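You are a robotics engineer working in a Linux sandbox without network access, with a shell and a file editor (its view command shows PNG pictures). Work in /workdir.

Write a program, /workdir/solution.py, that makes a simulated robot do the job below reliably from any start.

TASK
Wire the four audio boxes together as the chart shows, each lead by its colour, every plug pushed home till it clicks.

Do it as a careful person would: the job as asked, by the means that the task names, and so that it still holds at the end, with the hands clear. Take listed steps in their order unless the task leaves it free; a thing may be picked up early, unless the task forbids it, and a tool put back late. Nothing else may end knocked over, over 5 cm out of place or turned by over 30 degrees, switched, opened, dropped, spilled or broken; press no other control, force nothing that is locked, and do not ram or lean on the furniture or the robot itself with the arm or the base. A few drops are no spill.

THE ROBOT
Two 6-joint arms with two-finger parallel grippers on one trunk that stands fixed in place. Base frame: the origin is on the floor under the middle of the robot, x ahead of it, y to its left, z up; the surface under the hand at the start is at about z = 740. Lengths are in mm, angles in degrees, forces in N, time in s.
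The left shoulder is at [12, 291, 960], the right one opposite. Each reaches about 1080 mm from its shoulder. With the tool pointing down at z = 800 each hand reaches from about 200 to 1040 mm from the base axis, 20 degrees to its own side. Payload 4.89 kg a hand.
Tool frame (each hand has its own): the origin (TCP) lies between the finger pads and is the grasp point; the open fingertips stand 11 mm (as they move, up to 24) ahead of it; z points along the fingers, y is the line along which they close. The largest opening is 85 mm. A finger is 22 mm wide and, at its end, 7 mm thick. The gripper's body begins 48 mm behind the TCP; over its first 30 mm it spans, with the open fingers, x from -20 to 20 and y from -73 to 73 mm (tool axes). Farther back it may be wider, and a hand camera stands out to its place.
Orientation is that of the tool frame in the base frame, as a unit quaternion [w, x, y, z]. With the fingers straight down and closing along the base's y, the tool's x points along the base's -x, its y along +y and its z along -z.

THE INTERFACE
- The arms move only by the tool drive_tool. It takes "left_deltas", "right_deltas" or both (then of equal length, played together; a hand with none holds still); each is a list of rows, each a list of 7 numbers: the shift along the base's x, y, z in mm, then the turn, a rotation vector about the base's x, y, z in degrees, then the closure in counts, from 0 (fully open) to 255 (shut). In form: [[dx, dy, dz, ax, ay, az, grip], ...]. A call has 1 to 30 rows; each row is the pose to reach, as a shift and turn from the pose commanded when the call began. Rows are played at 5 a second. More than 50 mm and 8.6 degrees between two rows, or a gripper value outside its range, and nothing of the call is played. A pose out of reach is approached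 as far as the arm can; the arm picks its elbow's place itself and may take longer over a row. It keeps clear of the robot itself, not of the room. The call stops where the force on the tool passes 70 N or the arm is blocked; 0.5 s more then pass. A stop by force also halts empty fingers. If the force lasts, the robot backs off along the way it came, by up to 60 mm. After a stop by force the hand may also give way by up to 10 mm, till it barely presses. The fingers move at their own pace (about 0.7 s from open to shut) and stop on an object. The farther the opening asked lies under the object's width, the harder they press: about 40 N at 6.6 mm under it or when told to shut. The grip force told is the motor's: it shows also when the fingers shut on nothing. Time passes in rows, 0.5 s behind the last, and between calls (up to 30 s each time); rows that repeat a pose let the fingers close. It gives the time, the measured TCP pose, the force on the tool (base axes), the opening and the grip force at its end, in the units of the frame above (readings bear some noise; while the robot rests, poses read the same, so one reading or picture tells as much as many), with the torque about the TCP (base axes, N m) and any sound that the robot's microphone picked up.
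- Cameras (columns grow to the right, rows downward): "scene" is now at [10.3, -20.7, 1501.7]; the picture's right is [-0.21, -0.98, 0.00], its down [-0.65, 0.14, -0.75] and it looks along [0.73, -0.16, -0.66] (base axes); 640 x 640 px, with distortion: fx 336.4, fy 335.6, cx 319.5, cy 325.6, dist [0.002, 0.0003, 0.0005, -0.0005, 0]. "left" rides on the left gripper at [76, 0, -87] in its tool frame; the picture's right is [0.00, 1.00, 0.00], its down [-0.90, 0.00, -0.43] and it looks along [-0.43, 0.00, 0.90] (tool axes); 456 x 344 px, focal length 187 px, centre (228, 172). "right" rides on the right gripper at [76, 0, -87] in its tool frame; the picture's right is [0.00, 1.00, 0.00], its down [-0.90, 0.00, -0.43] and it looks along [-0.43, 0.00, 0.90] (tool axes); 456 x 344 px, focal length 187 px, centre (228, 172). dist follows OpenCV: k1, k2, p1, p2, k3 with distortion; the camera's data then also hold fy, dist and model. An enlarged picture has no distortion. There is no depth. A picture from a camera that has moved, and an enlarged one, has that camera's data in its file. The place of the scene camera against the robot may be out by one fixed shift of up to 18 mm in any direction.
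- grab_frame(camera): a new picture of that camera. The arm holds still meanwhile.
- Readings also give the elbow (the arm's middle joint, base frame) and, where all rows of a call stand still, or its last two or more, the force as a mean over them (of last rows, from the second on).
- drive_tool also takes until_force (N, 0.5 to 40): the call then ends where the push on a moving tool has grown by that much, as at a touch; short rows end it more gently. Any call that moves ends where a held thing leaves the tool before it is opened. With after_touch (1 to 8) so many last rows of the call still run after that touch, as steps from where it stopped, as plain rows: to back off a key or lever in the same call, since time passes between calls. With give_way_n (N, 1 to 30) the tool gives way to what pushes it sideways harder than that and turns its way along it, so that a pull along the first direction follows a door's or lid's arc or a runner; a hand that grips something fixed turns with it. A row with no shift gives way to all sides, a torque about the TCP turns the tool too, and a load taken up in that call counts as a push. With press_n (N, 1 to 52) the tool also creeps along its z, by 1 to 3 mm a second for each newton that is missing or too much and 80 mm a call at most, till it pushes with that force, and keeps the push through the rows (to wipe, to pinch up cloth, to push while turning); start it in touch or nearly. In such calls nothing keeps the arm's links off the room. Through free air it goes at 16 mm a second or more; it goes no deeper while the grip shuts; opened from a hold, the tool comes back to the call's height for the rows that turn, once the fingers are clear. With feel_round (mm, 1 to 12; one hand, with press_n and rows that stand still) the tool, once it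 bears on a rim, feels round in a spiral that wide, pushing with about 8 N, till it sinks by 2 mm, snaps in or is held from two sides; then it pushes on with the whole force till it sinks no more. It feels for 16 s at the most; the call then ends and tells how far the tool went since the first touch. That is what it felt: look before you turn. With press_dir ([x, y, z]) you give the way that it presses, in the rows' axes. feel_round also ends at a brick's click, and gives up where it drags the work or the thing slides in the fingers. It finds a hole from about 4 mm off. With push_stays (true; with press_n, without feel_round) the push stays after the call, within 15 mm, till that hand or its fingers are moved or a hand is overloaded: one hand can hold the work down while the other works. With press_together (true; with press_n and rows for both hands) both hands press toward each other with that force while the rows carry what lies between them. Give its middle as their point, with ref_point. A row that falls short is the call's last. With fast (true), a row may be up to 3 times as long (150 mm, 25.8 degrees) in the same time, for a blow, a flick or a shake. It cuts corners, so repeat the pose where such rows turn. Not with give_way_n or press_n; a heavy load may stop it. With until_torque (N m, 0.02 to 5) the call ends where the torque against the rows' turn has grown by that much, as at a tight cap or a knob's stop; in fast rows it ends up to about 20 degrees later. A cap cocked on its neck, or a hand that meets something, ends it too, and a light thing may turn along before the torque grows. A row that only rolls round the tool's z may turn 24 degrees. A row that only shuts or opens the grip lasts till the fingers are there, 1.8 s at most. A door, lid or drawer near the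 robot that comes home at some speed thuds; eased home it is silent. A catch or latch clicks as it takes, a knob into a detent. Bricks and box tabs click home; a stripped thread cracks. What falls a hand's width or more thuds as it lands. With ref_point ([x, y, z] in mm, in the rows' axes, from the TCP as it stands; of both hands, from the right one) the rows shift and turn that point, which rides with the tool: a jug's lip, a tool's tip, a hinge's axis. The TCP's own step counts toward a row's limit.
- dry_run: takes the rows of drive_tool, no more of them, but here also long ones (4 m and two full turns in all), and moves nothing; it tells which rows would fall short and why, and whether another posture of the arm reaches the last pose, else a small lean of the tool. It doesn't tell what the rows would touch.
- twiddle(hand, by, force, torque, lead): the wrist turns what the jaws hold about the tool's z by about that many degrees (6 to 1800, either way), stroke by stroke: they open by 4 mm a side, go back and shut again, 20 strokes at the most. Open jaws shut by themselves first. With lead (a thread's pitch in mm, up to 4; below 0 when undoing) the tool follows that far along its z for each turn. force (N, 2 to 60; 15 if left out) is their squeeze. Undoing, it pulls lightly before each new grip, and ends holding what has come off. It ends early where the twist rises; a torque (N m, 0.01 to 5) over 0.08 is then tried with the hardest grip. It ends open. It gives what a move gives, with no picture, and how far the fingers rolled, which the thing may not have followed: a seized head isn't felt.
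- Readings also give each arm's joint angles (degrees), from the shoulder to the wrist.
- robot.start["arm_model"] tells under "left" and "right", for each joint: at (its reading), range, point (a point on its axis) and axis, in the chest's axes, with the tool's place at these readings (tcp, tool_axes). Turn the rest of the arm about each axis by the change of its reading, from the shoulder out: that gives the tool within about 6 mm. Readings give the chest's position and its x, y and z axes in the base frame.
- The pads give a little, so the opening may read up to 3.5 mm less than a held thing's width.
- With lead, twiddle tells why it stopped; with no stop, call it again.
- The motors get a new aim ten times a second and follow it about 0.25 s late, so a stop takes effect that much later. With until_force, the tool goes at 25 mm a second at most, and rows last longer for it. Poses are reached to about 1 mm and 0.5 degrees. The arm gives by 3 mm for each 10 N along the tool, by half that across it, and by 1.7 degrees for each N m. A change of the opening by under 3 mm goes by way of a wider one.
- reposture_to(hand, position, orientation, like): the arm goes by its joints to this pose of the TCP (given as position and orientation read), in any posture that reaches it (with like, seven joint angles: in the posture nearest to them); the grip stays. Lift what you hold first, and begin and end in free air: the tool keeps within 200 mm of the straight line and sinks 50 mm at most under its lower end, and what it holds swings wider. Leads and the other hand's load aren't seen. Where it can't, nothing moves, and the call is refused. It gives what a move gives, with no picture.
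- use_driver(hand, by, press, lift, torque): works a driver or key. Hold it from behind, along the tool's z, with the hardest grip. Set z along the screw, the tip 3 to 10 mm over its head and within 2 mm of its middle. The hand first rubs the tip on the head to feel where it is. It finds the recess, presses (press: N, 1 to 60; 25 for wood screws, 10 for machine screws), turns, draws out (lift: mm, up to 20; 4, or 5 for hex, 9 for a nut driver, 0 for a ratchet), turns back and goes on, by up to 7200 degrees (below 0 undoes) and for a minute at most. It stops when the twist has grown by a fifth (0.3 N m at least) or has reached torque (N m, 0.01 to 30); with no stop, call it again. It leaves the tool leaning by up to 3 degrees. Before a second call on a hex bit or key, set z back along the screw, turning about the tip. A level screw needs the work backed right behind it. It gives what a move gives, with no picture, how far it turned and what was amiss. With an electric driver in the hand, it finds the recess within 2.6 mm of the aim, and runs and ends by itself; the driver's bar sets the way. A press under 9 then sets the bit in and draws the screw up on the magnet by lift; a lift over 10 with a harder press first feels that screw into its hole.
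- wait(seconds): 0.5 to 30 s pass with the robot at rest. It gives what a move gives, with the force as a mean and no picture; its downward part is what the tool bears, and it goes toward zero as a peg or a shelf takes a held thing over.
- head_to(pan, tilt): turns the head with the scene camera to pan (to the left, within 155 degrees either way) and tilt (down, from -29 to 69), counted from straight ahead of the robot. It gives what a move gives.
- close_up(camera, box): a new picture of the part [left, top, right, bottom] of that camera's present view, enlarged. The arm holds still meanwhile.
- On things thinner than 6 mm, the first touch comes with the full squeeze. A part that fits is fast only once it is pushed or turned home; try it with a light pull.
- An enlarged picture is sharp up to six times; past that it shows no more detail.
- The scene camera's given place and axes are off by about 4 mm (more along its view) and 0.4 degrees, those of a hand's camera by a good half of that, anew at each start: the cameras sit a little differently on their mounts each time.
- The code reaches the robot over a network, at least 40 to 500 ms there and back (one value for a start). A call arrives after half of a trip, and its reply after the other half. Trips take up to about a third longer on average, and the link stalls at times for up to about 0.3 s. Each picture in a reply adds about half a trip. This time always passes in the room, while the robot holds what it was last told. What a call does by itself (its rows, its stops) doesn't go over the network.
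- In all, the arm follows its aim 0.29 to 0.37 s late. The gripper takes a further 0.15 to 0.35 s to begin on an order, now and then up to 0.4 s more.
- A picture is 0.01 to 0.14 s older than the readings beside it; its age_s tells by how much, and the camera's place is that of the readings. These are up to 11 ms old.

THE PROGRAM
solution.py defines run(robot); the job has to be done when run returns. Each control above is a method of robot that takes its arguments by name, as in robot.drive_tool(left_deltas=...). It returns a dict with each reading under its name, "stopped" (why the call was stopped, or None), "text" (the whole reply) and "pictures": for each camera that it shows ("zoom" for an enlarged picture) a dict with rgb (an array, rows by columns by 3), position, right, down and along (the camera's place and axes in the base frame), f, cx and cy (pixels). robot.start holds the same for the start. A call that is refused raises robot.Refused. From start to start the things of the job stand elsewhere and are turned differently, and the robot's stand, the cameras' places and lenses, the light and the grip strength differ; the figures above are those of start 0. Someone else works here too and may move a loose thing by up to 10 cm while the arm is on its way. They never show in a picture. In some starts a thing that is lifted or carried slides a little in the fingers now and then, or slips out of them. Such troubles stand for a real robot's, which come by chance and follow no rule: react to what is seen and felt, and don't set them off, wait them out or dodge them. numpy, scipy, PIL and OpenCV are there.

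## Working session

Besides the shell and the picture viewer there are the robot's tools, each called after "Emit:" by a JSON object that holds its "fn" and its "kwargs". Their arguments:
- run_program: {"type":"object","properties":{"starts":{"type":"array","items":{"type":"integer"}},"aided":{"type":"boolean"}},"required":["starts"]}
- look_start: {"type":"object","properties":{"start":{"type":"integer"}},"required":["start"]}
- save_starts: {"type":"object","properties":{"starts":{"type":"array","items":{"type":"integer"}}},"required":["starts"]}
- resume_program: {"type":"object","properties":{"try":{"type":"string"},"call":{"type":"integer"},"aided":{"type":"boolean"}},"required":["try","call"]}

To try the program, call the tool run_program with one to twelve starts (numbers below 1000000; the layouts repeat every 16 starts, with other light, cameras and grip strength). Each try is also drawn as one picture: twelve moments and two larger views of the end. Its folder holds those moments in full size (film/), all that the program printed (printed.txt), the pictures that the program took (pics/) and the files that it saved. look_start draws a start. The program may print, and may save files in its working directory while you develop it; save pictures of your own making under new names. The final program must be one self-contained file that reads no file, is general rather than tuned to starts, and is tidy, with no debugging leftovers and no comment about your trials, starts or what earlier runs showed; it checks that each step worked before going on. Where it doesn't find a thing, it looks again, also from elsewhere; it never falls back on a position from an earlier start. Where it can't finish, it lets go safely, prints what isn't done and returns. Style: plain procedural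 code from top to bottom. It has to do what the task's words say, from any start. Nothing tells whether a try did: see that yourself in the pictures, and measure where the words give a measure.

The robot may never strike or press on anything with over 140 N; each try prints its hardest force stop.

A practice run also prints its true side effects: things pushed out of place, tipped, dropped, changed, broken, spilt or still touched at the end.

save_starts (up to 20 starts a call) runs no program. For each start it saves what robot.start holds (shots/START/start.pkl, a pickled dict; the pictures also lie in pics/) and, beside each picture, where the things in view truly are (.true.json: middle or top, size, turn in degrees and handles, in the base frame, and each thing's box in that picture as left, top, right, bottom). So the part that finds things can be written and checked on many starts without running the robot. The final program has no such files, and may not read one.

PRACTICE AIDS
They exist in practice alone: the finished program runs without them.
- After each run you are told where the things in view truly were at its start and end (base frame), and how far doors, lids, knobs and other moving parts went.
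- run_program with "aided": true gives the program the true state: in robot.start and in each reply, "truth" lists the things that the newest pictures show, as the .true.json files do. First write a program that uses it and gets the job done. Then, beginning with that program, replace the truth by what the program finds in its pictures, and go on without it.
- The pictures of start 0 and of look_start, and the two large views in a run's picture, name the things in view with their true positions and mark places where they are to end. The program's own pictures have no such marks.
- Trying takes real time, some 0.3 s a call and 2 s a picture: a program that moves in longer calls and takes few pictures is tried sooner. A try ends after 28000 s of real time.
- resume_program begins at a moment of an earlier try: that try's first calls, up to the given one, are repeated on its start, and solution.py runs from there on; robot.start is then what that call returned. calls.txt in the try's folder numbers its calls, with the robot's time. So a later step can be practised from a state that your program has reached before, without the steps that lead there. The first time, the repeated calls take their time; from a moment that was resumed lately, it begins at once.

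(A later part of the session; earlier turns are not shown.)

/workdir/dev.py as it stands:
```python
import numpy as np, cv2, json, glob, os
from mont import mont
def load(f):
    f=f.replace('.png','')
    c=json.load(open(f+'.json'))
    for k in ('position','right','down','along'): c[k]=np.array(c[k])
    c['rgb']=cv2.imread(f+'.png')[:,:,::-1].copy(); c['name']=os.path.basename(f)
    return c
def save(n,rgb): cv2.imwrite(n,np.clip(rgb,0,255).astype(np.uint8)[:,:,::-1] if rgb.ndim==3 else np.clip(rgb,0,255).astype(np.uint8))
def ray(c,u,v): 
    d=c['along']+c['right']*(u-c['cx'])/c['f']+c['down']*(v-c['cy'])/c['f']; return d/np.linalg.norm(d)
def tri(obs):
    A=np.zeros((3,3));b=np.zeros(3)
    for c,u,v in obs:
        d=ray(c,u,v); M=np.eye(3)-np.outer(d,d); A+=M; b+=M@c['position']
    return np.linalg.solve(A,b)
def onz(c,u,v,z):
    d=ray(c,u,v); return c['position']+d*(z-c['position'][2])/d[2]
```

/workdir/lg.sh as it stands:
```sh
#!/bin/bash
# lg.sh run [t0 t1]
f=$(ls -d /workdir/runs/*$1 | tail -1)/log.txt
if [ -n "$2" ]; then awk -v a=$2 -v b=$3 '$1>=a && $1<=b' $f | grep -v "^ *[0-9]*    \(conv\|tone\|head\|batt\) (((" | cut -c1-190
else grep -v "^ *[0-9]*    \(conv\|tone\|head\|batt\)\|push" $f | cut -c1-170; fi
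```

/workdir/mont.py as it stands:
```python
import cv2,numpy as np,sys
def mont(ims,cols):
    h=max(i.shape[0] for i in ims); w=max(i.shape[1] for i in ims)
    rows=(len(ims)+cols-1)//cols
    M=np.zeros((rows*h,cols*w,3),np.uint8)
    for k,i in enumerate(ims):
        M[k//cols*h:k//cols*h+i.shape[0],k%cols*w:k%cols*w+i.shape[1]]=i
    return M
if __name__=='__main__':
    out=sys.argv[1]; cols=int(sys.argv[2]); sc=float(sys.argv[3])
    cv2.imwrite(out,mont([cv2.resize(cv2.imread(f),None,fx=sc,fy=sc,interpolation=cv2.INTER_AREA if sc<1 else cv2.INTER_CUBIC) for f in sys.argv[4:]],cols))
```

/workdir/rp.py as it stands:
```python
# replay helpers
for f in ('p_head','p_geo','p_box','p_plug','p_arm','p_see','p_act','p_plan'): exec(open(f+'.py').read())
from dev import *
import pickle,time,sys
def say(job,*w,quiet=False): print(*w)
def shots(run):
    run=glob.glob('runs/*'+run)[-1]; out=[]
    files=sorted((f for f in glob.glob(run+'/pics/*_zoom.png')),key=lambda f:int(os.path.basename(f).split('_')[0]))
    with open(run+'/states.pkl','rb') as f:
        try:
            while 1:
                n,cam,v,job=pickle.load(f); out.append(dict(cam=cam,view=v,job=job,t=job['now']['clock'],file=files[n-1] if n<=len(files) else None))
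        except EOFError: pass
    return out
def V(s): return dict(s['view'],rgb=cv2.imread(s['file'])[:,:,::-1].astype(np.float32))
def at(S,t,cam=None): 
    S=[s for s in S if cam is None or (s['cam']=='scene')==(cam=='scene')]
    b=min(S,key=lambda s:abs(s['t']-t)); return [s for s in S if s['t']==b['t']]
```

View /workdir/v/a.png

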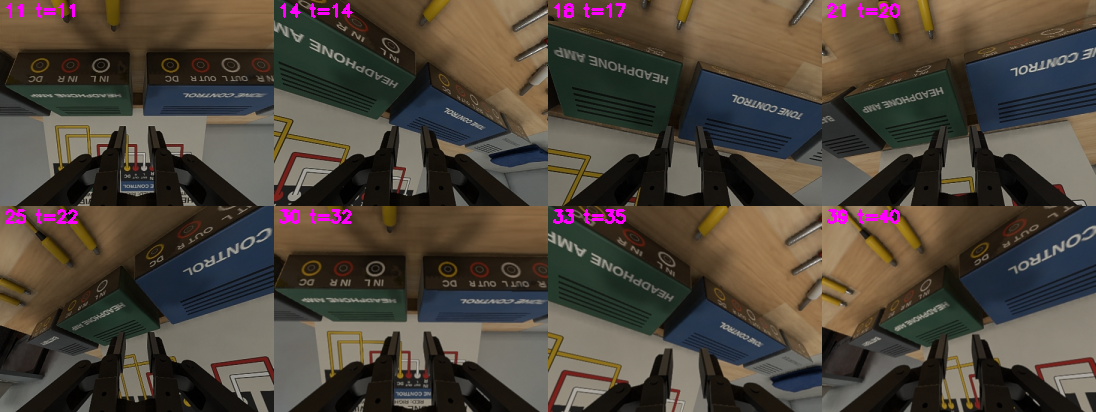

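```bash
cd /workdir && ./lg.sh 010_start32 | cut -c1-150 | grep -v "  in \|order" | head -170
```

```text
   5 box tone control [ 845. -186.  -42.] (([ 842.4, -177.4,  -44.5]), ([0.2, 0.4, 1. , 0.7, 0.2]))
   5 box headphone amp [ 709. -313.  -44.] (([ 704.8, -314.5,  -44.6]), ([0.6, 1. , 0.6]))
   5 box converter [969. -49. -44.] (([966. , -41. , -41.2]), ([0.8, 0.9]))
   5 box battery [ 611. -413.  -44.] (([ 589. , -401.6,  -49. ]), ([0.8, 0.8]))
  25 cal right [-0.41 -0.15  0.11 -0.93 -0.1   1.21] 764.85 {'head': ([ 699.7, -311.2,  -45.1]), 'tone': ([ 834.1, -177.2,  -45.1])} 0.05 4 [0.05 0.04
  30 cal scene [-0.01  0.03 -0.    0.57  3.42 21.02] 0.04
  40    refused left hand would fall short: row 1 (row 1: joint 3 at its end (1 is at the shoulder); short by 90.0 mm and 12.0 degrees; no clear postu
  40    refused left hand would fall short: row 1 (row 1: joint 3 at its end (1 is at the shoulder); short by 26.0 mm and 6.0 degrees; no clear postur
  44 cal left [ 0.73 -0.04  0.06  1.15  0.8   1.48] 765.05 {'head': ([ 700.8, -310.6,  -44.9]), 'tone': ([ 835.2, -176.9,  -45.3])} 0.1 4 [0.06 0.07]
  50 survey 0 [('r', 2.0), ('r', 2.0), ('w', 2.0), ('r', 2.0), ('w', 2.0), ('r', 2.0), ('y', 2.0), ('y', 2.0), ('w', 2.0), ('y', 2.0), ('w', 2.0), ('y
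  50 yellow s,d,yaw 324 88 -21 -> ('headphone amp', 2) ['right', 22, 0, 451, 7] 
  62   look [ 1.3 -1.5 -1.6] z 4.4 dyaw -2 tilt 4 sc 2.05 fit 0.96
  69   grip [ 0.  0. 22.  0.] short -0.8 w 11.1
  80   box (([-0.5,  0.1, -0. ]), ([1. , 0.6, 0.3]))
  80   held [ 0.8 -0.4 -0.5] [-1.  0. -2.] 0.83
  89   home True [0.  0.5 0.4] 11
  98 survey 1 [('r', 2.0), ('w', 2.0), ('w', 2.0), ('r', 2.0), ('r', 2.0), ('r', 2.0), ('y', 2.0), ('w', 2.0), ('w', 2.0), ('y', 2.0), ('y', 1.9)]
  98   ends [ 4. 30. 25.] [ 7. 73. 68.]
  98 yellow s,d,yaw 367 102 -39 -> ('battery', 1) ['right', 22, 0, 365, 7] 
 107   look [ 1.2 -0.9 -0.6] z 5.4 dyaw -2 tilt 4 sc 2.05 fit 0.98
 114   grip [ 0.  0. 22.  0.] short 1.8 w 11.2
 123   box (([-0.2, -0. ,  0.2]), ([0.7, 0.2]))
 123   held [-0.7 -0.3  2.1] [-0. -1. -1.] 1.0
 132   home True [ 1.9  0.4 -0.7] 9
 140 survey 2 [('r', 2.0), ('r', 2.0), ('w', 2.0), ('r', 2.0), ('w', 2.0), ('r', 2.0), ('w', 2.0), ('y', 2.0), ('w', 2.0), ('y', 2.0)]
 140 red s,d,yaw 65 70 -5 -> ('headphone amp', 1) ['right', 22, 0, 602, 7] 
 152   look [-0.1  0.7 -2. ] z 5.0 dyaw 0 tilt 4 sc 2.04 fit 0.8
 160   grip [ 0.  0. 24.  0.] short -0.2 w 12.7
 172   box (([-0.1,  0.3, -0.1]), ([0.2, 0.8, 0. ]))
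 172   held [ 0.4 -0.4  0.7] [-0. -0. -1.] 0.94
 185   home True [-0.6 -0.1  0.3] 9
 194 survey 3 [('r', 2.0), ('r', 2.0), ('w', 2.0), ('w', 2.0), ('w', 2.0), ('w', 2.0), ('y', 2.0), ('r', 2.0), ('y', 1.4)]
 194   ends [30. 30.  1.] [73. 73.  3.]
 194 red s,d,yaw 31 64 43 -> ('tone control', 3) ['right', 22, 0, 626, 7] 
 204   look [-2.   0.3 -1.5] z 5.5 dyaw 0 tilt 3 sc 2.05 fit 0.74
 212   grip [ 0.  0. 24.  0.] short -0.4 w 12.8
 219   box (([-0. ,  0.2,  0. ]), ([0.4, 0.5, 0.2, 0.8, 0.2]))
 219   held [ 0.4 -0.3  0.2] [-1.  0. -1.] 0.97
 232   home True [-0.8  0.5  0.5] 8
 242 survey 4 [('r', 2.0), ('r', 2.0), ('w', 2.0), ('w', 2.0), ('y', 2.0), ('w', 2.0), ('y', 2.0), ('w', 1.5)]
 242 white s,d,yaw -40 68 -9 -> ('tone control', 0) ['right', 22, 0, 728, 7] 
 253   look [-0.8  1.8 -0.2] z 6.8 dyaw -1 tilt 2 sc 2.05 fit 1.0
 261   grip [ 0.  0. 24.  0.] short 0.1 w 13.0
 269   box (([-0.2,  0.8,  0.1]), ([0.7, 0.3, 0.5, 0.2, 0. ]))
 269   held [ 0.9 -0.2  0.6] [-1.  0. -2.] 0.92
 282   home True [-0.8  0.3  0.2] 7
 292 survey 5 [('r', 2.0), ('r', 2.0), ('w', 2.0), ('y', 2.0), ('y', 2.0), ('w', 2.0), ('w', 1.5)]
 292   ends [30.  2. 30.] [73.  6. 73.]
 292 white s,d,yaw -89 42 -13 -> ('converter', 0) ['left', 35, 0, 768, 6] 
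 302   look [ 0.4  2.3 -0.3] z 6.7 dyaw -5 tilt 1 sc 1.85 fit 1.0
 307    stop: row 5 (left hand): the force on the tool changed by as much as was asked; the c {'until_force': 5}
 307    touch [-3.3  6.   7.9]
 307   grip [ 0.  0. 24.  0.] short 10.4 w 23.9
 314 survey 5 [('r', 2.0), ('r', 2.0), ('w', 2.0), ('y', 2.0), ('y', 2.0), ('w', 2.0), ('w', 1.5)]
 314   ends [30.  2. 30.] [73.  6. 73.]
 314 white s,d,yaw -90 41 -19 -> ('converter', 0) ['left', 35, 0, 768, 7] 
 325   look [ 0.2  2.2 -0. ] z 7.0 dyaw 0 tilt 1 sc 1.85 fit 1.0
 330    stop: row 6 (left hand): the force on the tool changed by as much as was asked; the c {'until_force': 5}
 330    touch [-1.9  4.5  6.1]
 330   grip [ 0.  0. 24.  0.] short 7.7 w 23.9
 338 survey 5 [('r', 2.0), ('r', 2.0), ('w', 2.0), ('y', 2.0), ('y', 2.0), ('w', 1.9), ('w', 1.5)]
 338   ends [30.  2. 30.] [73.  6. 73.]
 338 white s,d,yaw -91 43 -17 -> ('converter', 0) ['left', 35, 0, 768, 8] 
 347   look [ 0.5  0.1 -0.7] z 6.3 dyaw -3 tilt 1 sc 1.84 fit 1.0
 352   grip [ 0.  0. 24.  0.] short 2.8 w 23.9
 360 survey 5 [('r', 2.0), ('r', 2.0), ('w', 2.0), ('y', 2.0), ('y', 2.0), ('w', 1.9), ('w', 1.5)]
 360   ends [30.  2. 30.] [73.  6. 73.]
 360 white s,d,yaw -91 43 -17 -> ('converter', 0) ['left', 35, 0, 768, 8] 
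 369   look [ 0.4  0.  -0.4] z 6.6 dyaw -3 tilt 1 sc 1.85 fit 1.0
 369   blocked False True [ 0.  0. 24.  0.]
 378   draw 1 [-13.  28.  -2.] [-11.  22.  -0.] short 0.9 w 5.8
 388 survey 5 [('r', 2.0), ('r', 2.0), ('w', 2.0), ('w', 2.0), ('y', 2.0), ('y', 2.0), ('w', 1.5)]
 388   ends [30.  2. 30.] [72.  7. 71.]
 388 white s,d,yaw -117 37 7 -> ('converter', 0) ['left', 35, 0, 768, 8] 
 398   look [-0.8  2.1 -0.5] z 6.5 dyaw -1 tilt 1 sc 2.04 fit 1.0
 406   grip [ 0.  0. 24.  0.] short -0.3 w 12.9
 416   box (([0.2, 2.3, 0.7]), ([0.5, 0.5]))
 416   held [-0.   0.9  0.7] [ 0. -1.  0.] 0.89
 434   home True [8.8 0.5 0.4] 10
 443 survey 6 [('w', 2.0), ('r', 2.0), ('y', 2.0), ('y', 2.0), ('r', 1.6), ('w', 1.5)]
 443 red s,d,yaw -163 129 3 -> ('converter', 1) ['left', 35, 0, 767, 8] 
 451   look [ 4.1  0.3 -2.9] z 4.1 dyaw 2 tilt 2 sc 1.47 fit 0.74
 451   blocked False False [418.3   2.   24.    0. ]
 460   draw 2 [-30.  25.  -2.] [-6. 40. -0.] short 0.3 w 3.3
 471 survey 6 [('w', 2.0), ('r', 2.0), ('r', 2.0), ('y', 2.0), ('y', 2.0), ('w', 1.5)]
 471 red s,d,yaw -194 155 17 -> ('converter', 1) ['left', 35, 0, 767, 8] 
 478   look [ 1.4  1.5 -1.9] z 5.1 dyaw -2 tilt 2 sc 2.05 fit 0.9
 486   grip [ 0.  0. 24.  0.] short 0.2 w 12.8
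 497   box (([-1.6,  3.6,  0. ]), ([0. , 0.5]))
 497   held [-0.2  0.8  1.8] [0. 0. 0.] 1.0
 513   home True [5.8 2.  0.2] 15
 523 survey 7 [('w', 2.0), ('y', 2.0), ('r', 2.0), ('y', 2.0), ('w', 1.5)]
 523 red s,d,yaw -95 69 -19 -> ('tone control', 1) ['left', 29, 0, 754, 7] 
 531   look [ 1.  -0.9 -1.8] z 5.2 dyaw -2 tilt 2 sc 2.05 fit 0.9
 539   grip [12.8  0.  20.4  1.5] short -0.1 w 13.4
 548   box (([-0.2,  2.9,  0.9]), ([0. , 0.4, 0.4, 0. , 0.3]))
 548   held [-0.9  0.7  2. ] [-1. -0. -3.] 1.0
 564   home True [ 4.8 -0.  -0.9] 14
 574 survey 8 [('w', 2.0), ('y', 2.0), ('y', 2.0), ('w', 1.5)]
 574 yellow s,d,yaw 217 169 -3 -> ('battery', 0) ['right', 22, 0, 423, 7] 
 582   look [0.9 0.3 0.3] z 6.3 dyaw -1 tilt 2 sc 2.05 fit 0.98
 589   grip [ 0.  0. 22.  0.] short 0.2 w 11.1
 602   box None
 608   box (([-0.2, -0.2,  0.4]), ([1. , 0.5]))
 614   held [ 0.3 -0.1  0.1] [-0.  0. -0.] 1.0
 622   home True [ 0.1  0.7 -0.1] 11
 630 survey 9 [('w', 2.0), ('y', 2.0), ('w', 1.9)]
 630 yellow s,d,yaw 169 154 7 -> ('tone control', 4) ['right', 22, 0, 593, 7] 
 639   look [0.2 0.1 0.4] z 6.4 dyaw -2 tilt 2 sc 2.04 fit 1.0
 639   blocked False False [49.9  2.  18.4  1.5]
 644    stop: row 5 (right hand): the force on the tool changed by as much as was asked; the  {'until_force': 5}
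 644    touch [-1.4  0.6  7.5]
 647   draw 5 [-46.  36.  -1.] [-70.  -7.   0.] short 7.7 w 0.0
 654 survey 9 [('w', 2.0), ('y', 1.9), ('w', 1.9)]
 654 yellow s,d,yaw 166 153 11 -> ('tone control', 4) ['right', 22, 0, 593, 7] 
 662   look [-0.2  0.4  0.9] z 6.9 dyaw -1 tilt 1 sc 2.05 fit 1.0
 662   blocked False False [64.2  0.  18.4  0. ]
 668    stop: row 6 (right hand): the force on the tool changed by as much as was asked; the  {'until_force': 5}
 668    touch [ 0.  -0.5  6.9]
 670   draw 5 [-49.  34.  -1.] [-69.  -9.   0.] short 6.7 w 0.1
 678 survey 9 [('w', 2.0), ('w', 2.0), ('y', 1.9)]
 678 yellow s,d,yaw 164 151 15 -> ('tone control', 4) ['right', 22, 0, 593, 7] 
 686   look [0.1 0.6 0.7] z 6.7 dyaw -3 tilt 1 sc 2.03 fit 1.0
 694   grip [64.4  0.  18.4  0. ] short 0.5 w 11.3
 706   box (([-0.3,  0.5,  0.2]), ([0. , 0. , 1. , 0. , 0.3]))
 706   held [-7.9 -0.   8.8] [-1.  0. -1.] 0.75
 729   home False [2.3 1.2 1. ] 31
 734   box (([ 0.9, -0.7,  0.3]), ([0. , 0.2, 0.9, 0. , 0.4]))
 734   held [-4.   0.6 -0.6] [ -4.   1. -19.] 0.75
 759 survey 9 [('w', 2.0), ('y', 1.9), ('w', 1.7)]
 759 yellow s,d,yaw 160 150 25 -> ('tone control', 4) ['right', 22, 0, 593, 7] 
 769   look [ 0.8 -0.2 -0.4] z 5.6 dyaw -1 tilt 3 sc 1.96 fit 1.0
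 769   blocked False True [ 3.2  0.  18.4  0. ]
 775    stop: row 8 (right hand): the force on the tool changed by as much as was asked; the  {'until_force': 5}
 775    touch [ 0.1 -1.3  0.6]
 777   draw 1 [-29.  11.  -1.] [-37.  14.  -0.] short 0.5 w 5.9
 789 survey 9 [('w', 2.0), ('y', 2.0), ('w', 1.6)]
 789 yellow s,d,yaw 165 191 47 -> ('tone control', 4) ['right', 22, 0, 593, 7] 
 799   look [ 0.8 -0.2 -0.1] z 5.9 dyaw 0 tilt 2 sc 2.05 fit 1.0
 806   grip [18.4 -5.  18.4  1.5] short -0.0 w 11.0
 820   box (([-0.3,  0.5,  0.1]), ([0. , 0. , 1. , 0. , 0.3]))
 820   held [ 0.2 -0.1  0.3] [-0. -0. -0.] 0.64
 840   home True [-1.7  0.6  0.1] 7
 849 survey 10 [('w', 1.5), ('w', 1.3)]
 849 white s,d,yaw 144 98 33 -> ('headphone amp', 0) ['right', 22, 0, 516, 7] 
 858   look [1.2 0.4 0.1] z 7.1 dyaw -1 tilt 3 sc 2.04 fit 0.92
 866   grip [ 3.9  2.  24.   1.5] short 0.2 w 12.9
 874   box (([ 0. ,  0.2, -0.1]), ([0.7, 0. , 0.1]))
 874   held [ 1.  -0.3 -0.2] [-0. -1. -0.] 1.0
 888   home True [-1.   0.3  0.2] 10
 897 survey 11 [('w', 1.5)]
 897 white s,d,yaw 77 90 35 -> ('tone control', 2) ['right', 22, 0, 660, 7] 
 906   look [-3.1 -0.2  0.7] z 7.7 dyaw 0 tilt 2 sc 1.73 fit 0.76
 906   blocked False False [214.3  -5.   24.    0. ]
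 912    stop: row 7 (right hand): the force on the tool changed by as much as was asked; the  {'until_force': 5}
 912    touch [0.4 0.1 4.7]
 914   draw 5 [-58.   5.  -2.] [-70.  -0.   0.] short 4.6 w 0.0
 923 survey 11 [('w', 1.4)]
 923 white s,d,yaw 80 96 49 -> ('tone control', 2) ['right', 22, 0, 634, 7] 
 933   look [1.2 0.7 0.7] z 7.7 dyaw -1 tilt 3 sc 1.5 fit 0.86
 933   blocked False False [130.3  -5.   20.4   0. ]
 942   draw 5 [-59.  -3.  -2.] [-39. -39.  -0.] short 1.4 w 2.5
 954 survey 11 [('w', 2.0)]
 954 white s,d,yaw 121 105 27 -> ('tone control', 2) ['right', 22, 0, 625, 7] 
 964   look [0.4 0.7 0.9] z 7.9 dyaw 1 tilt 2 sc 2.05 fit 1.0
 971   grip [62.8  0.  20.4  1.5] short -0.1 w 13.2
 982   box (([ 0.1,  0.5, -0.3]), ([0.1, 0. , 0.7, 0. , 0.1]))
 982   held [-0.3 -0.5 -0.4] [-0. -1. -0.] 0.94
 996   home True [-0.8 -0.4  0.6] 10
1005 troubles [4, 0, 1, 0, 2, 0, 0, 0, 4, 0, 0, 0]
```

```bash
cd /workdir && ./lg.sh 010_start37 | cut -c1-130 | grep -v "  in \|order\|survey" | head -150
```

```text
   4 box tone control [ 840. -176.  -42.] (([ 840.3, -164.6,  -44.6]), ([1., 1., 1., 1., 1.]))
   4 box headphone amp [ 707. -300.  -45.] (([ 706.8, -300. ,  -44.5]), ([1., 1., 1.]))
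   4 box converter [967. -36. -45.] (([955.1, -21.8, -48.5]), ([0.9, 0.6]))
   4 box battery [ 609. -400.  -45.] (([ 608.2, -400. ,  -44.5]), ([1., 1.]))
  35    refused left hand would fall short: row 1 (row 1: joint 3 at its end (1 is at the shoulder); short by 87.0 mm and 12.0 deg
  35    refused left hand would fall short: row 1 (row 1: joint 3 at its end (1 is at the shoulder); short by 22.0 mm and 5.0 degr
  40 cal left [-0.12  0.12 -0.24 -1.22 -1.36 -1.44] 766.68 {'head': ([ 699.6, -312.1,  -45. ]), 'tone': ([ 833.7, -177.5,  -44.9])
  45 cal scene [ 0.49  0.12  0.   11.69 10.98  1.19] 0.04
  66 yellow s,d,yaw 305 98 29 -> ('headphone amp', 2) ['left', 29, 0, 746, 7] 
  78   look [ 0.3 -0.4 -0.8] z 5.2 dyaw 0 tilt 2 sc 1.85 fit 0.96
  86   grip [ 0.  0. 22.  0.] short 0.4 w 10.9
  96   box (([0.5, 0.1, 0.4]), ([1. , 0.9, 0.2]))
  96   held [-0.4 -1.  -0.3] [-0. -0. -0.] 1.0
 103   home True [-1.6 -0.3 -0.2] 14
 112   ends [ 4.  5. 13.] [ 6. 24. 37.]
 112 yellow s,d,yaw 344 69 -25 -> ('battery', 1) ['left', 35, 0, 753, 8] 
 122   look [0.3 1.  0.7] z 6.7 dyaw -1 tilt 1 sc 1.74 fit 0.96
 129   grip [ 0.  0. 22.  0.] short -1.1 w 11.2
 137   box (([0.2, 0.7, 0.6]), ([0.9, 0.2]))
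 137   held [ 1.1 -0.6 -0.8] [-0. -1. -0.] 1.0
 144   home True [-1.9  0.1  0.1] 9
 154 red s,d,yaw -205 124 39 -> ('converter', 1) ['left', 35, 0, 752, 8] 
 164   look [ 1.3 -0.3 -2.9] z 4.1 dyaw 1 tilt 3 sc 2.05 fit 0.92
 172   grip [ 0.  0. 24.  0.] short -1.3 w 12.9
 180   box (([ 1.5, -0.7,  1.2]), ([0.6, 0.4]))
 180   held [-0.7 -1.1  0.9] [-0.  0. -0.] 0.97
 193   home True [ 0.4 -1.   0.5] 11
 202   ends [30. 30.  7.] [73. 73.  8.]
 202 red s,d,yaw -159 74 29 -> ('tone control', 1) ['left', 29, 0, 757, 7] 
 211   look [ 0.7 -0.5 -1.3] z 5.7 dyaw 3 tilt 4 sc 1.68 fit 0.84
 218   grip [ 7.2 -5.  20.4  0. ] short 0.8 w 12.7
 230   box (([ 0.7, -0.9,  0. ]), ([0.2, 0.5, 0.5, 1. , 0.6]))
 230   held [-0.8 -0.8 -5.3] [ 5. -4.  7.] 0.72
 240    stop: row 5 (left hand): the force on the tool changed by as much as was asked; the c {'until_force': 13}
 248   home True [-8.8  1.   5. ] 12
 257 red s,d,yaw 44 120 -13 -> ('headphone amp', 1) ['left', 29, 0, 742, 7] 
 267   look [ 1.4  0.6 -1.3] z 5.7 dyaw -1 tilt 3 sc 2.0 fit 0.92
 274   grip [ 0.  0. 24.  0.] short 2.0 w 12.7
 286   box (([ 0.6, -0.1,  0.7]), ([0.6, 0.5, 0. ]))
 286   held [ 0.  -0.9  0.7] [-0. -0. -1.] 1.0
 299   home True [-1.2 -0.2  0.6] 11
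 308 red s,d,yaw 36 98 45 -> ('tone control', 3) ['left', 29, 0, 744, 7] 
 318   look [-1.3 -0.1 -1.8] z 5.2 dyaw 0 tilt -1 sc 2.04 fit 0.86
 325   grip [ 0.  0. 24.  0.] short 0.6 w 12.9
 333   box (([ 0.7, -0.3,  0.1]), ([0.6, 0.2, 0.5, 0.5, 0.4]))
 333   held [-0.2 -0.7 -1.2] [2. 2. 4.] 0.86
 337    stop: row 7 (left hand): the force on the tool changed by as much as was asked; the c {'until_force': 8}
 346   home True [-1.4  0.2 -0.4] 12
 355 white s,d,yaw -9 77 -47 -> ('tone control', 0) ['left', 35, 0, 744, 8] 
 364   look [-0.7  2.1  0.7] z 7.7 dyaw 4 tilt -3 sc 2.05 fit 0.96
 371   grip [ 0.  0. 24.  0.] short -0.6 w 12.7
 380   box (([ 0.6, -0.5, -0.6]), ([0.5, 0. , 1. , 0.3, 0. ]))
 380   held [ 0.8 -1.1 -1.5] [ 2. -1.  3.] 0.97
 392   home True [-2.1 -0.3  0.4] 16
 401   ends [30. 30.  3.] [73. 73.  6.]
 401 white s,d,yaw -41 46 13 -> ('converter', 0) ['left', 35, 10, 756, 7] 
 410   look [ 1.  -1.   0.1] z 7.1 dyaw -6 tilt 1 sc 1.2 fit 0.78
 410   blocked False False [497.2   0.   24.    0. ]
 418   draw 7 [-53.  47.  -2.] [-70.   7.   0.] short -0.7 w 2.5
 430   ends [28. 17.  2.] [68. 52.  6.]
 430 white s,d,yaw 39 98 -35 -> ('converter', 0) ['left', 35, 10, 756, 7] 
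 439   look [ 0.1 -0.6 -0.1] z 6.9 dyaw -3 tilt 1 sc 2.02 fit 0.7
 446   grip [ 0.  0. 24.  0.] short 1.7 w 12.8
 463   box (([ 1.2, -0.6, -0. ]), ([0.6, 0. ]))
 463   held [ 0.6 -0.7  0.1] [-0.  0. -0.] 0.92
 474   home True [-2.   0.4  0.3] 8
 483 white s,d,yaw 135 115 -15 -> ('headphone amp', 0) ['left', 29, 0, 740, 7] 
 492   look [-1.   1.7  0.2] z 7.2 dyaw -1 tilt 2 sc 2.05 fit 1.0
 499   grip [12.1  2.  20.4  1.5] short -0.2 w 13.2
 508   box (([-0.1,  0.2, -0.1]), ([0.5, 0. , 0.5]))
 508   held [ 1.3 -1.2 -0.5] [-0. -1. -1.] 1.0
 520   home True [-2.8 -0.7  0.5] 9
 529 white s,d,yaw 76 63 27 -> ('tone control', 2) ['left', 29, 0, 748, 7] 
 536   look [-1.8  0.8  0.7] z 7.7 dyaw 0 tilt 2 sc 1.97 fit 0.98
 544   grip [ 0.  0. 24.  0.] short 0.5 w 13.5
 553   box (([ 0.5, -0.4,  0. ]), ([0.2, 0. , 0.6, 0. , 1. ]))
 553   held [ 0.  -0.9 -0.1] [-0. -1. -0.] 0.92
 565   home True [-1.2 -0.1  1. ] 8
 574 yellow s,d,yaw 242 40 3 -> ('battery', 0) ['left', 35, 0, 744, 3] 
 582   look [-1.1  0.8  0.3] z 6.3 dyaw 0 tilt 2 sc 1.9 fit 1.0
 586    stop: row 5 (left hand): the force on the tool changed by as much as was asked; the c {'until_force': 5}
 586    touch [-3.4  3.5  8.3]
 586   grip [ 6.8  0.  18.4  1.5] short 9.6 w 18.9
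 594 yellow s,d,yaw 198 42 3 -> ('tone control', 4) ['left', 29, 0, 747, 5] 
 602   look [-1.1  1.   0.6] z 6.6 dyaw 0 tilt 0 sc 1.77 fit 0.84
 607   grip [27.4 -5.  18.4  1.5] short 3.6 w 18.9
 614 yellow s,d,yaw 242 40 3 -> ('battery', 0) ['left', 35, 0, 744, 3] 
 623   look [-1.2  1.1  0.1] z 6.1 dyaw 0 tilt 1 sc 1.88 fit 1.0
 623   blocked False True [ 8.7  0.  18.4  1.5]
 631   draw 7 [-45.  49.  -1.] [-58.  39.   0.] short 2.6 w 1.9
 633    stop: row 3 (left hand): the force on the tool changed by as much as was asked; the c {'until_force': 3.5}
 641 yellow s,d,yaw 198 42 3 -> ('tone control', 4) ['left', 29, 0, 747, 5] 
 649   look [-1.3  1.1  0.6] z 6.6 dyaw 0 tilt 2 sc 1.82 fit 0.98
 653    stop: row 5 (left hand): the force on the tool changed by as much as was asked; the c {'until_force': 5}
 653    touch [-3.4  2.4  7.2]
 653   grip [41.9 -5.  18.4  1.5] short 8.3 w 18.0
 661 yellow s,d,yaw 241 39 3 -> ('battery', 0) ['left', 35, 0, 744, 1] 
 670   look [-1.7  1.8  0.2] z 6.2 dyaw 1 tilt 0 sc 1.9 fit 0.84
 670   blocked False True [16.2  0.  18.4  1.5]
 678   draw 6 [-44.  44.  -1.] [-43.  55.  -0.] short 1.8 w 1.8
 680    stop: row 3 (left hand): the force on the tool changed by as much as was asked; the c {'until_force': 3.5}
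 688 yellow s,d,yaw 250 42 1 -> ('battery', 0) ['left', 35, 0, 744, 5] 
 696   look [-1.7  1.3  0.6] z 6.6 dyaw -1 tilt 2 sc 1.9 fit 1.0
 703   grip [ 0.  0. 22.  0.] short 1.8 w 10.9
 713   box (([0.1, 0.2, 0. ]), ([0.2, 0.2]))
 713   held [ 0.3 -0.6 -0.4] [-0.  0. -0.] 1.0
 720   home True [-1.6  0.3  0.3] 11
 730 yellow s,d,yaw 197 41 11 -> ('tone control', 4) ['left', 35, 0, 723, 4] 
 738   look [-1.8  0.6  0.9] z 6.9 dyaw -1 tilt 2 sc 1.88 fit 0.98
 742    stop: row 5 (left hand): the force on the tool changed by as much as was asked; the c {'until_force': 5}
 742    touch [-3.2  1.7  5.3]
 742   grip [26.4 -5.  18.4  1.5] short 6.4 w 19.3
 750 yellow s,d,yaw 197 41 11 -> ('tone control', 4) ['left', 35, 0, 723, 4] 
 758   look [-1.3  0.4  0.3] z 6.3 dyaw 0 tilt 1 sc 1.85 fit 0.84
 758   blocked False True [26.7 -5.  18.4  1.5]
 766   draw 1 [-26.  18.  -1.] [-33.  23.  -0.] short 0.1 w 1.3
 778 yellow s,d,yaw 202 78 21 -> ('tone control', 4) ['left', 29, 0, 741, 7] 
 787   look [-0.8 -0.3  0.6] z 6.6 dyaw -1 tilt 2 sc 1.77 fit 0.98
 794   grip [ 0.  0. 22.  0.] short -0.4 w 11.5
 806   box (([ 0.1, -0.1,  0.5]), ([0. , 0. , 0.2, 0. , 0.2]))
 806   held [-0.2 -1.1  0.1] [-0. -1. -1.] 1.0
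 813   home True [-2.2 -0.2  0.8] 9
 822 troubles [1, 0, 0, 0, 0, 0, 0, 0, 4, 3, 0, 0]
```

```bash
cd /workdir && ./lg.sh 010_start38 | cut -c1-130 | grep -v "  in \|order\|survey" | head -150
```

```text
   4 box tone control [ 731. -143.  -42.] (([ 730.5, -134.9,  -44.9]), ([0.7, 1. , 1. , 1. , 0.7]))
   4 box headphone amp [ 596. -270.  -45.] (([ 594.7, -270.2,  -45. ]), ([1., 1., 1.]))
   4 box converter [858.  -7. -45.] (([855.6, -10.2, -44.8]), ([1., 1.]))
   4 box battery [ 498. -369.  -45.] (([ 483.9, -360.8,  -50.9]), ([1., 1.]))
  20 cal right [-0.14  0.   -0.06 -1.49  0.59 -0.62] 766.91 {'head': ([ 593.2, -276. ,  -45.2]), 'tone': ([ 727.8, -141.9,  -45.1]
  24 cal scene [ 0.25  0.13 -0.11  6.2   3.36  8.97] 0.04
  62 yellow s,d,yaw 207 102 -7 -> ('tone control', 4) ['right', 22, 0, 510, 7] 
  73   look [ 1.4 -1.1 -0.6] z 5.4 dyaw -1 tilt 4 sc 2.05 fit 1.0
  80   grip [ 0.  0. 22.  0.] short 0.3 w 11.0
  92   box (([ 0.6, -0.3,  0.2]), ([0. , 0. , 1. , 0.7, 0.3]))
  92   held [ 0.7 -0.6 -0.3] [-0. -1. -1.] 0.86
  98   home True [-2.5  0.2  1. ] 8
 107   ends [ 3. 30. 30.] [28. 73. 73.]
 107 yellow s,d,yaw 248 106 -49 -> ('battery', 0) ['right', 22, 0, 431, 7] 
 115   look [ 1.3 -1.4 -0.3] z 5.7 dyaw -2 tilt 4 sc 2.05 fit 0.96
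 121   grip [ 0.  0. 22.  0.] short 0.5 w 11.3
 131   box (([ 0.5, -1.2, -0.4]), ([0.3, 0.8]))
 131   held [ 1.  -0.7  0.2] [-0.  0. -1.] 0.97
 138   home True [-0.3  0.7 -0.2] 12
 146 red s,d,yaw 46 90 5 -> ('headphone amp', 1) ['right', 22, 0, 529, 7] 
 156   look [-0.4  0.8 -1.3] z 5.7 dyaw -3 tilt 4 sc 2.05 fit 0.8
 163   grip [ 0.  0. 24.  0.] short -0.9 w 13.2
 175   box (([ 0.7, -1. ,  0.1]), ([0.3, 0.7, 0.3]))
 175   held [-0.3 -0.7  1. ] [-0. -0. -1.] 0.89
 187   home True [-0.9 -0.2  0.5] 10
 195   ends [30. 30.  1.] [73. 73.  3.]
 195 red s,d,yaw 15 91 59 -> ('tone control', 3) ['right', 22, 0, 545, 7] 
 204   look [-0.6 -0.1 -0.7] z 6.3 dyaw -1 tilt 4 sc 2.05 fit 0.78
 210   grip [ 0.  0. 24.  0.] short 0.1 w 13.1
 218   box (([ 1.1, -0.5,  0.3]), ([0.5, 0.6, 0.3, 0.6, 0. ]))
 218   held [-0.4 -0.5  0.6] [-0.  0. -1.] 1.0
 230   home True [-1.  -0.   0.7] 11
 238 yellow s,d,yaw 297 193 27 -> ('headphone amp', 2) ['right', 22, 0, 360, 7] 
 247   look [ 0.4 -0.7 -0.2] z 5.8 dyaw 1 tilt 3 sc 2.05 fit 1.0
 254   grip [ 0.  0. 22.  0.] short 0.7 w 11.3
 267   box (([ 1. , -0.6,  0.3]), ([1. , 0. , 0.3]))
 267   held [ 0.  -0.6 -0.3] [-0.  1. -1.] 0.97
 274   home True [-2.4 -0.2  0.4] 8
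 282 yellow s,d,yaw 358 122 -45 -> ('battery', 1) ['right', 22, 0, 312, 7] 
 288   look [ 0.8 -1.4 -1.1] z 4.9 dyaw -2 tilt 5 sc 2.05 fit 1.0
 295   grip [ 0.  0. 22.  0.] short 1.0 w 11.4
 303   box (([ 1.2, -1.6,  0.2]), ([0.1, 0.3]))
 303   held [ 1.  -0.8 -0.7] [-0. -1. -0.] 0.97
 310   home True [-2.1 -0.2  0.3] 9
 318 white s,d,yaw 157 40 25 -> ('headphone amp', 0) ['right', 29, 0, 421, 3] 
 325   look [-0.3  0.4 -0.3] z 6.7 dyaw 0 tilt 1 sc 2.05 fit 0.82
 332   grip [ 0.  0. 24.  0.] short 0.2 w 12.9
 340   box (([ 0.5, -0.8, -0.7]), ([0.8, 0. , 0.3]))
 340   held [ 0.5 -0.7  0.2] [-0. -0. -0.] 0.94
 351   home True [-1.6  0.1  0.2] 11
 359   ends [30. 30.  5.] [72. 72.  6.]
 359 white s,d,yaw 112 39 1 -> ('tone control', 2) ['right', 22, 0, 580, 7] 
 367   look [-0.7 -0.1  0.5] z 7.5 dyaw 0 tilt 3 sc 1.99 fit 0.98
 373   grip [ 0.  0. 24.  0.] short 0.5 w 13.0
 385   box (([ 0.7, -0.6,  0.2]), ([0.7, 0.4, 0.7, 0. , 0.2]))
 385   held [ 0.4 -0.7 -0.6] [-0. -1. -1.] 1.0
 396   home True [-1.3 -0.3  1. ] 14
 406 red s,d,yaw -143 135 1 -> ('tone control', 1) ['right', 22, 0, 713, 7] 
 412   look [ 0.4  0.8 -1.7] z 5.3 dyaw -1 tilt 3 sc 2.05 fit 0.8
 419   grip [ 0.  0. 24.  0.] short 0.9 w 13.4
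 431   box (([ 0.2, -0.2, -0.1]), ([0.2, 0.7, 0. , 0. , 0.5]))
 431   held [-0.5 -0.4  1. ] [-0.  1. -1.] 0.97
 443   home True [0.2 0.1 0. ] 13
 452 red s,d,yaw -183 124 65 -> ('converter', 1) ['right', 22, 0, 735, 7] 
 461   look [-1.4 -0.1 -0.7] z 6.3 dyaw -1 tilt 3 sc 2.05 fit 0.88
 468   grip [ 0.  0. 24.  0.] short -0.6 w 12.9
 476   box (([ 0.3, -0.1,  0.5]), ([0.3, 0.8]))
 476   held [-0.4 -0.7  1.3] [-0. -0. -1.] 1.0
 489   home True [ 0.4 -0.6  0.2] 11
 499 white s,d,yaw -36 99 13 -> ('tone control', 0) ['right', 22, 0, 651, 7] 
 506   look [ 0.6 -0.4  0.3] z 7.3 dyaw 0 tilt 3 sc 2.05 fit 1.0
 513   grip [ 1.8 -3.  24.   0. ] short 0.3 w 12.9
 524   box (([ 0.1, -0.5, -0.2]), ([0.7, 0. , 0. , 0.3, 0. ]))
 524   held [ 0.3 -0.9  0.6] [-0. -0. -1.] 0.78
 534   home True [-1.8  0.1  0.3] 8
 544 white s,d,yaw -112 48 3 -> ('converter', 0) ['right', 22, 10, 730, 7] 
 551   look [-0.4  0.1  0.5] z 7.5 dyaw 0 tilt 0 sc 1.99 fit 0.84
 557   grip [ 0.  0. 24.  0.] short 0.2 w 13.4
 567   box (([-0.4, -0.5, -0.9]), ([0.9, 0. ]))
 567   held [-0.1 -1.1 -0.4] [-0. -1. -0.] 0.94
 578   home True [-0.9 -0.1  0.6] 8
 588 troubles [0, 0, 0, 0, 0, 0, 0, 0, 0, 0, 0, 0]
```

View /workdir/runs/010_start32/film.png

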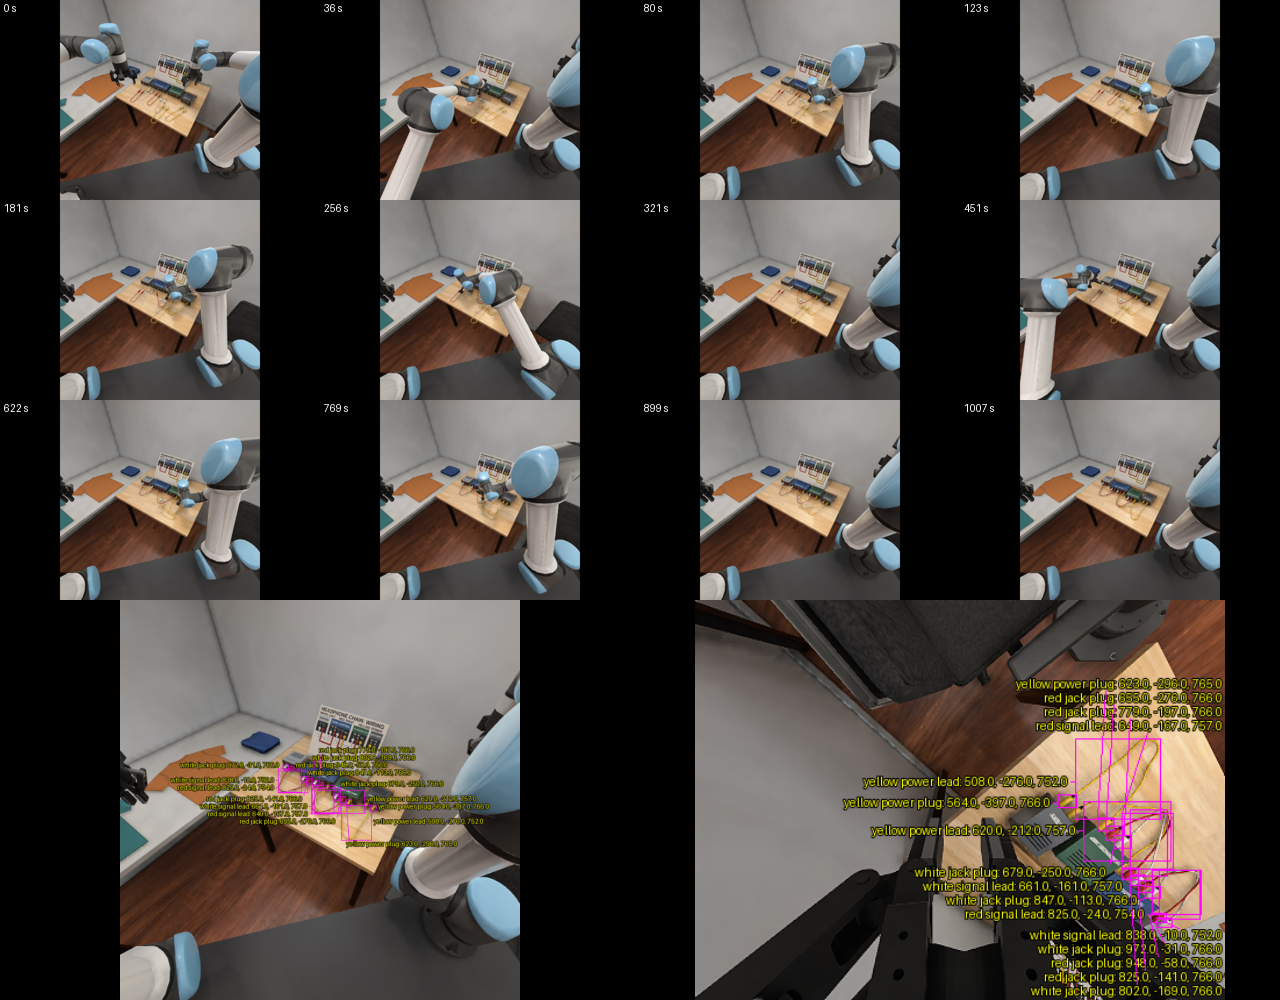

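```bash
cd /workdir && ls runs/010_start32 runs/010_start32/film; python - <<'E'
import subprocess,cv2,numpy as np
from rp import *
ims=[]
for run,ts in (('010_start32',(302,347,639,662,686,706,734,906,964)),('010_start37',(211,230,410,582,602,738,670))):
    S=shots(run)
    for t in ts:
        s=at(S,t,'hand')[-1]; im=cv2.imread(s['file']); cv2.putText(im,f"{run[-2:]} t={s['t']:.0f}",(4,16),0,.6,(255,0,255),2); ims.append(cv2.resize(im,(456,344)))
from mont import mont
cv2.imwrite('v/a.png',mont(ims,4))
E
```

```text
runs/010_start32:
calls.txt
film
film.png
log.txt
pics
printed.txt
solution.py
states.pkl

runs/010_start32/film:
00_0s.png
01_36s.png
02_80s.png
03_123s.png
04_181s.png
05_256s.png
06_321s.png
07_451s.png
08_622s.png
09_769s.png
10_899s.png
11_1007s.png
```

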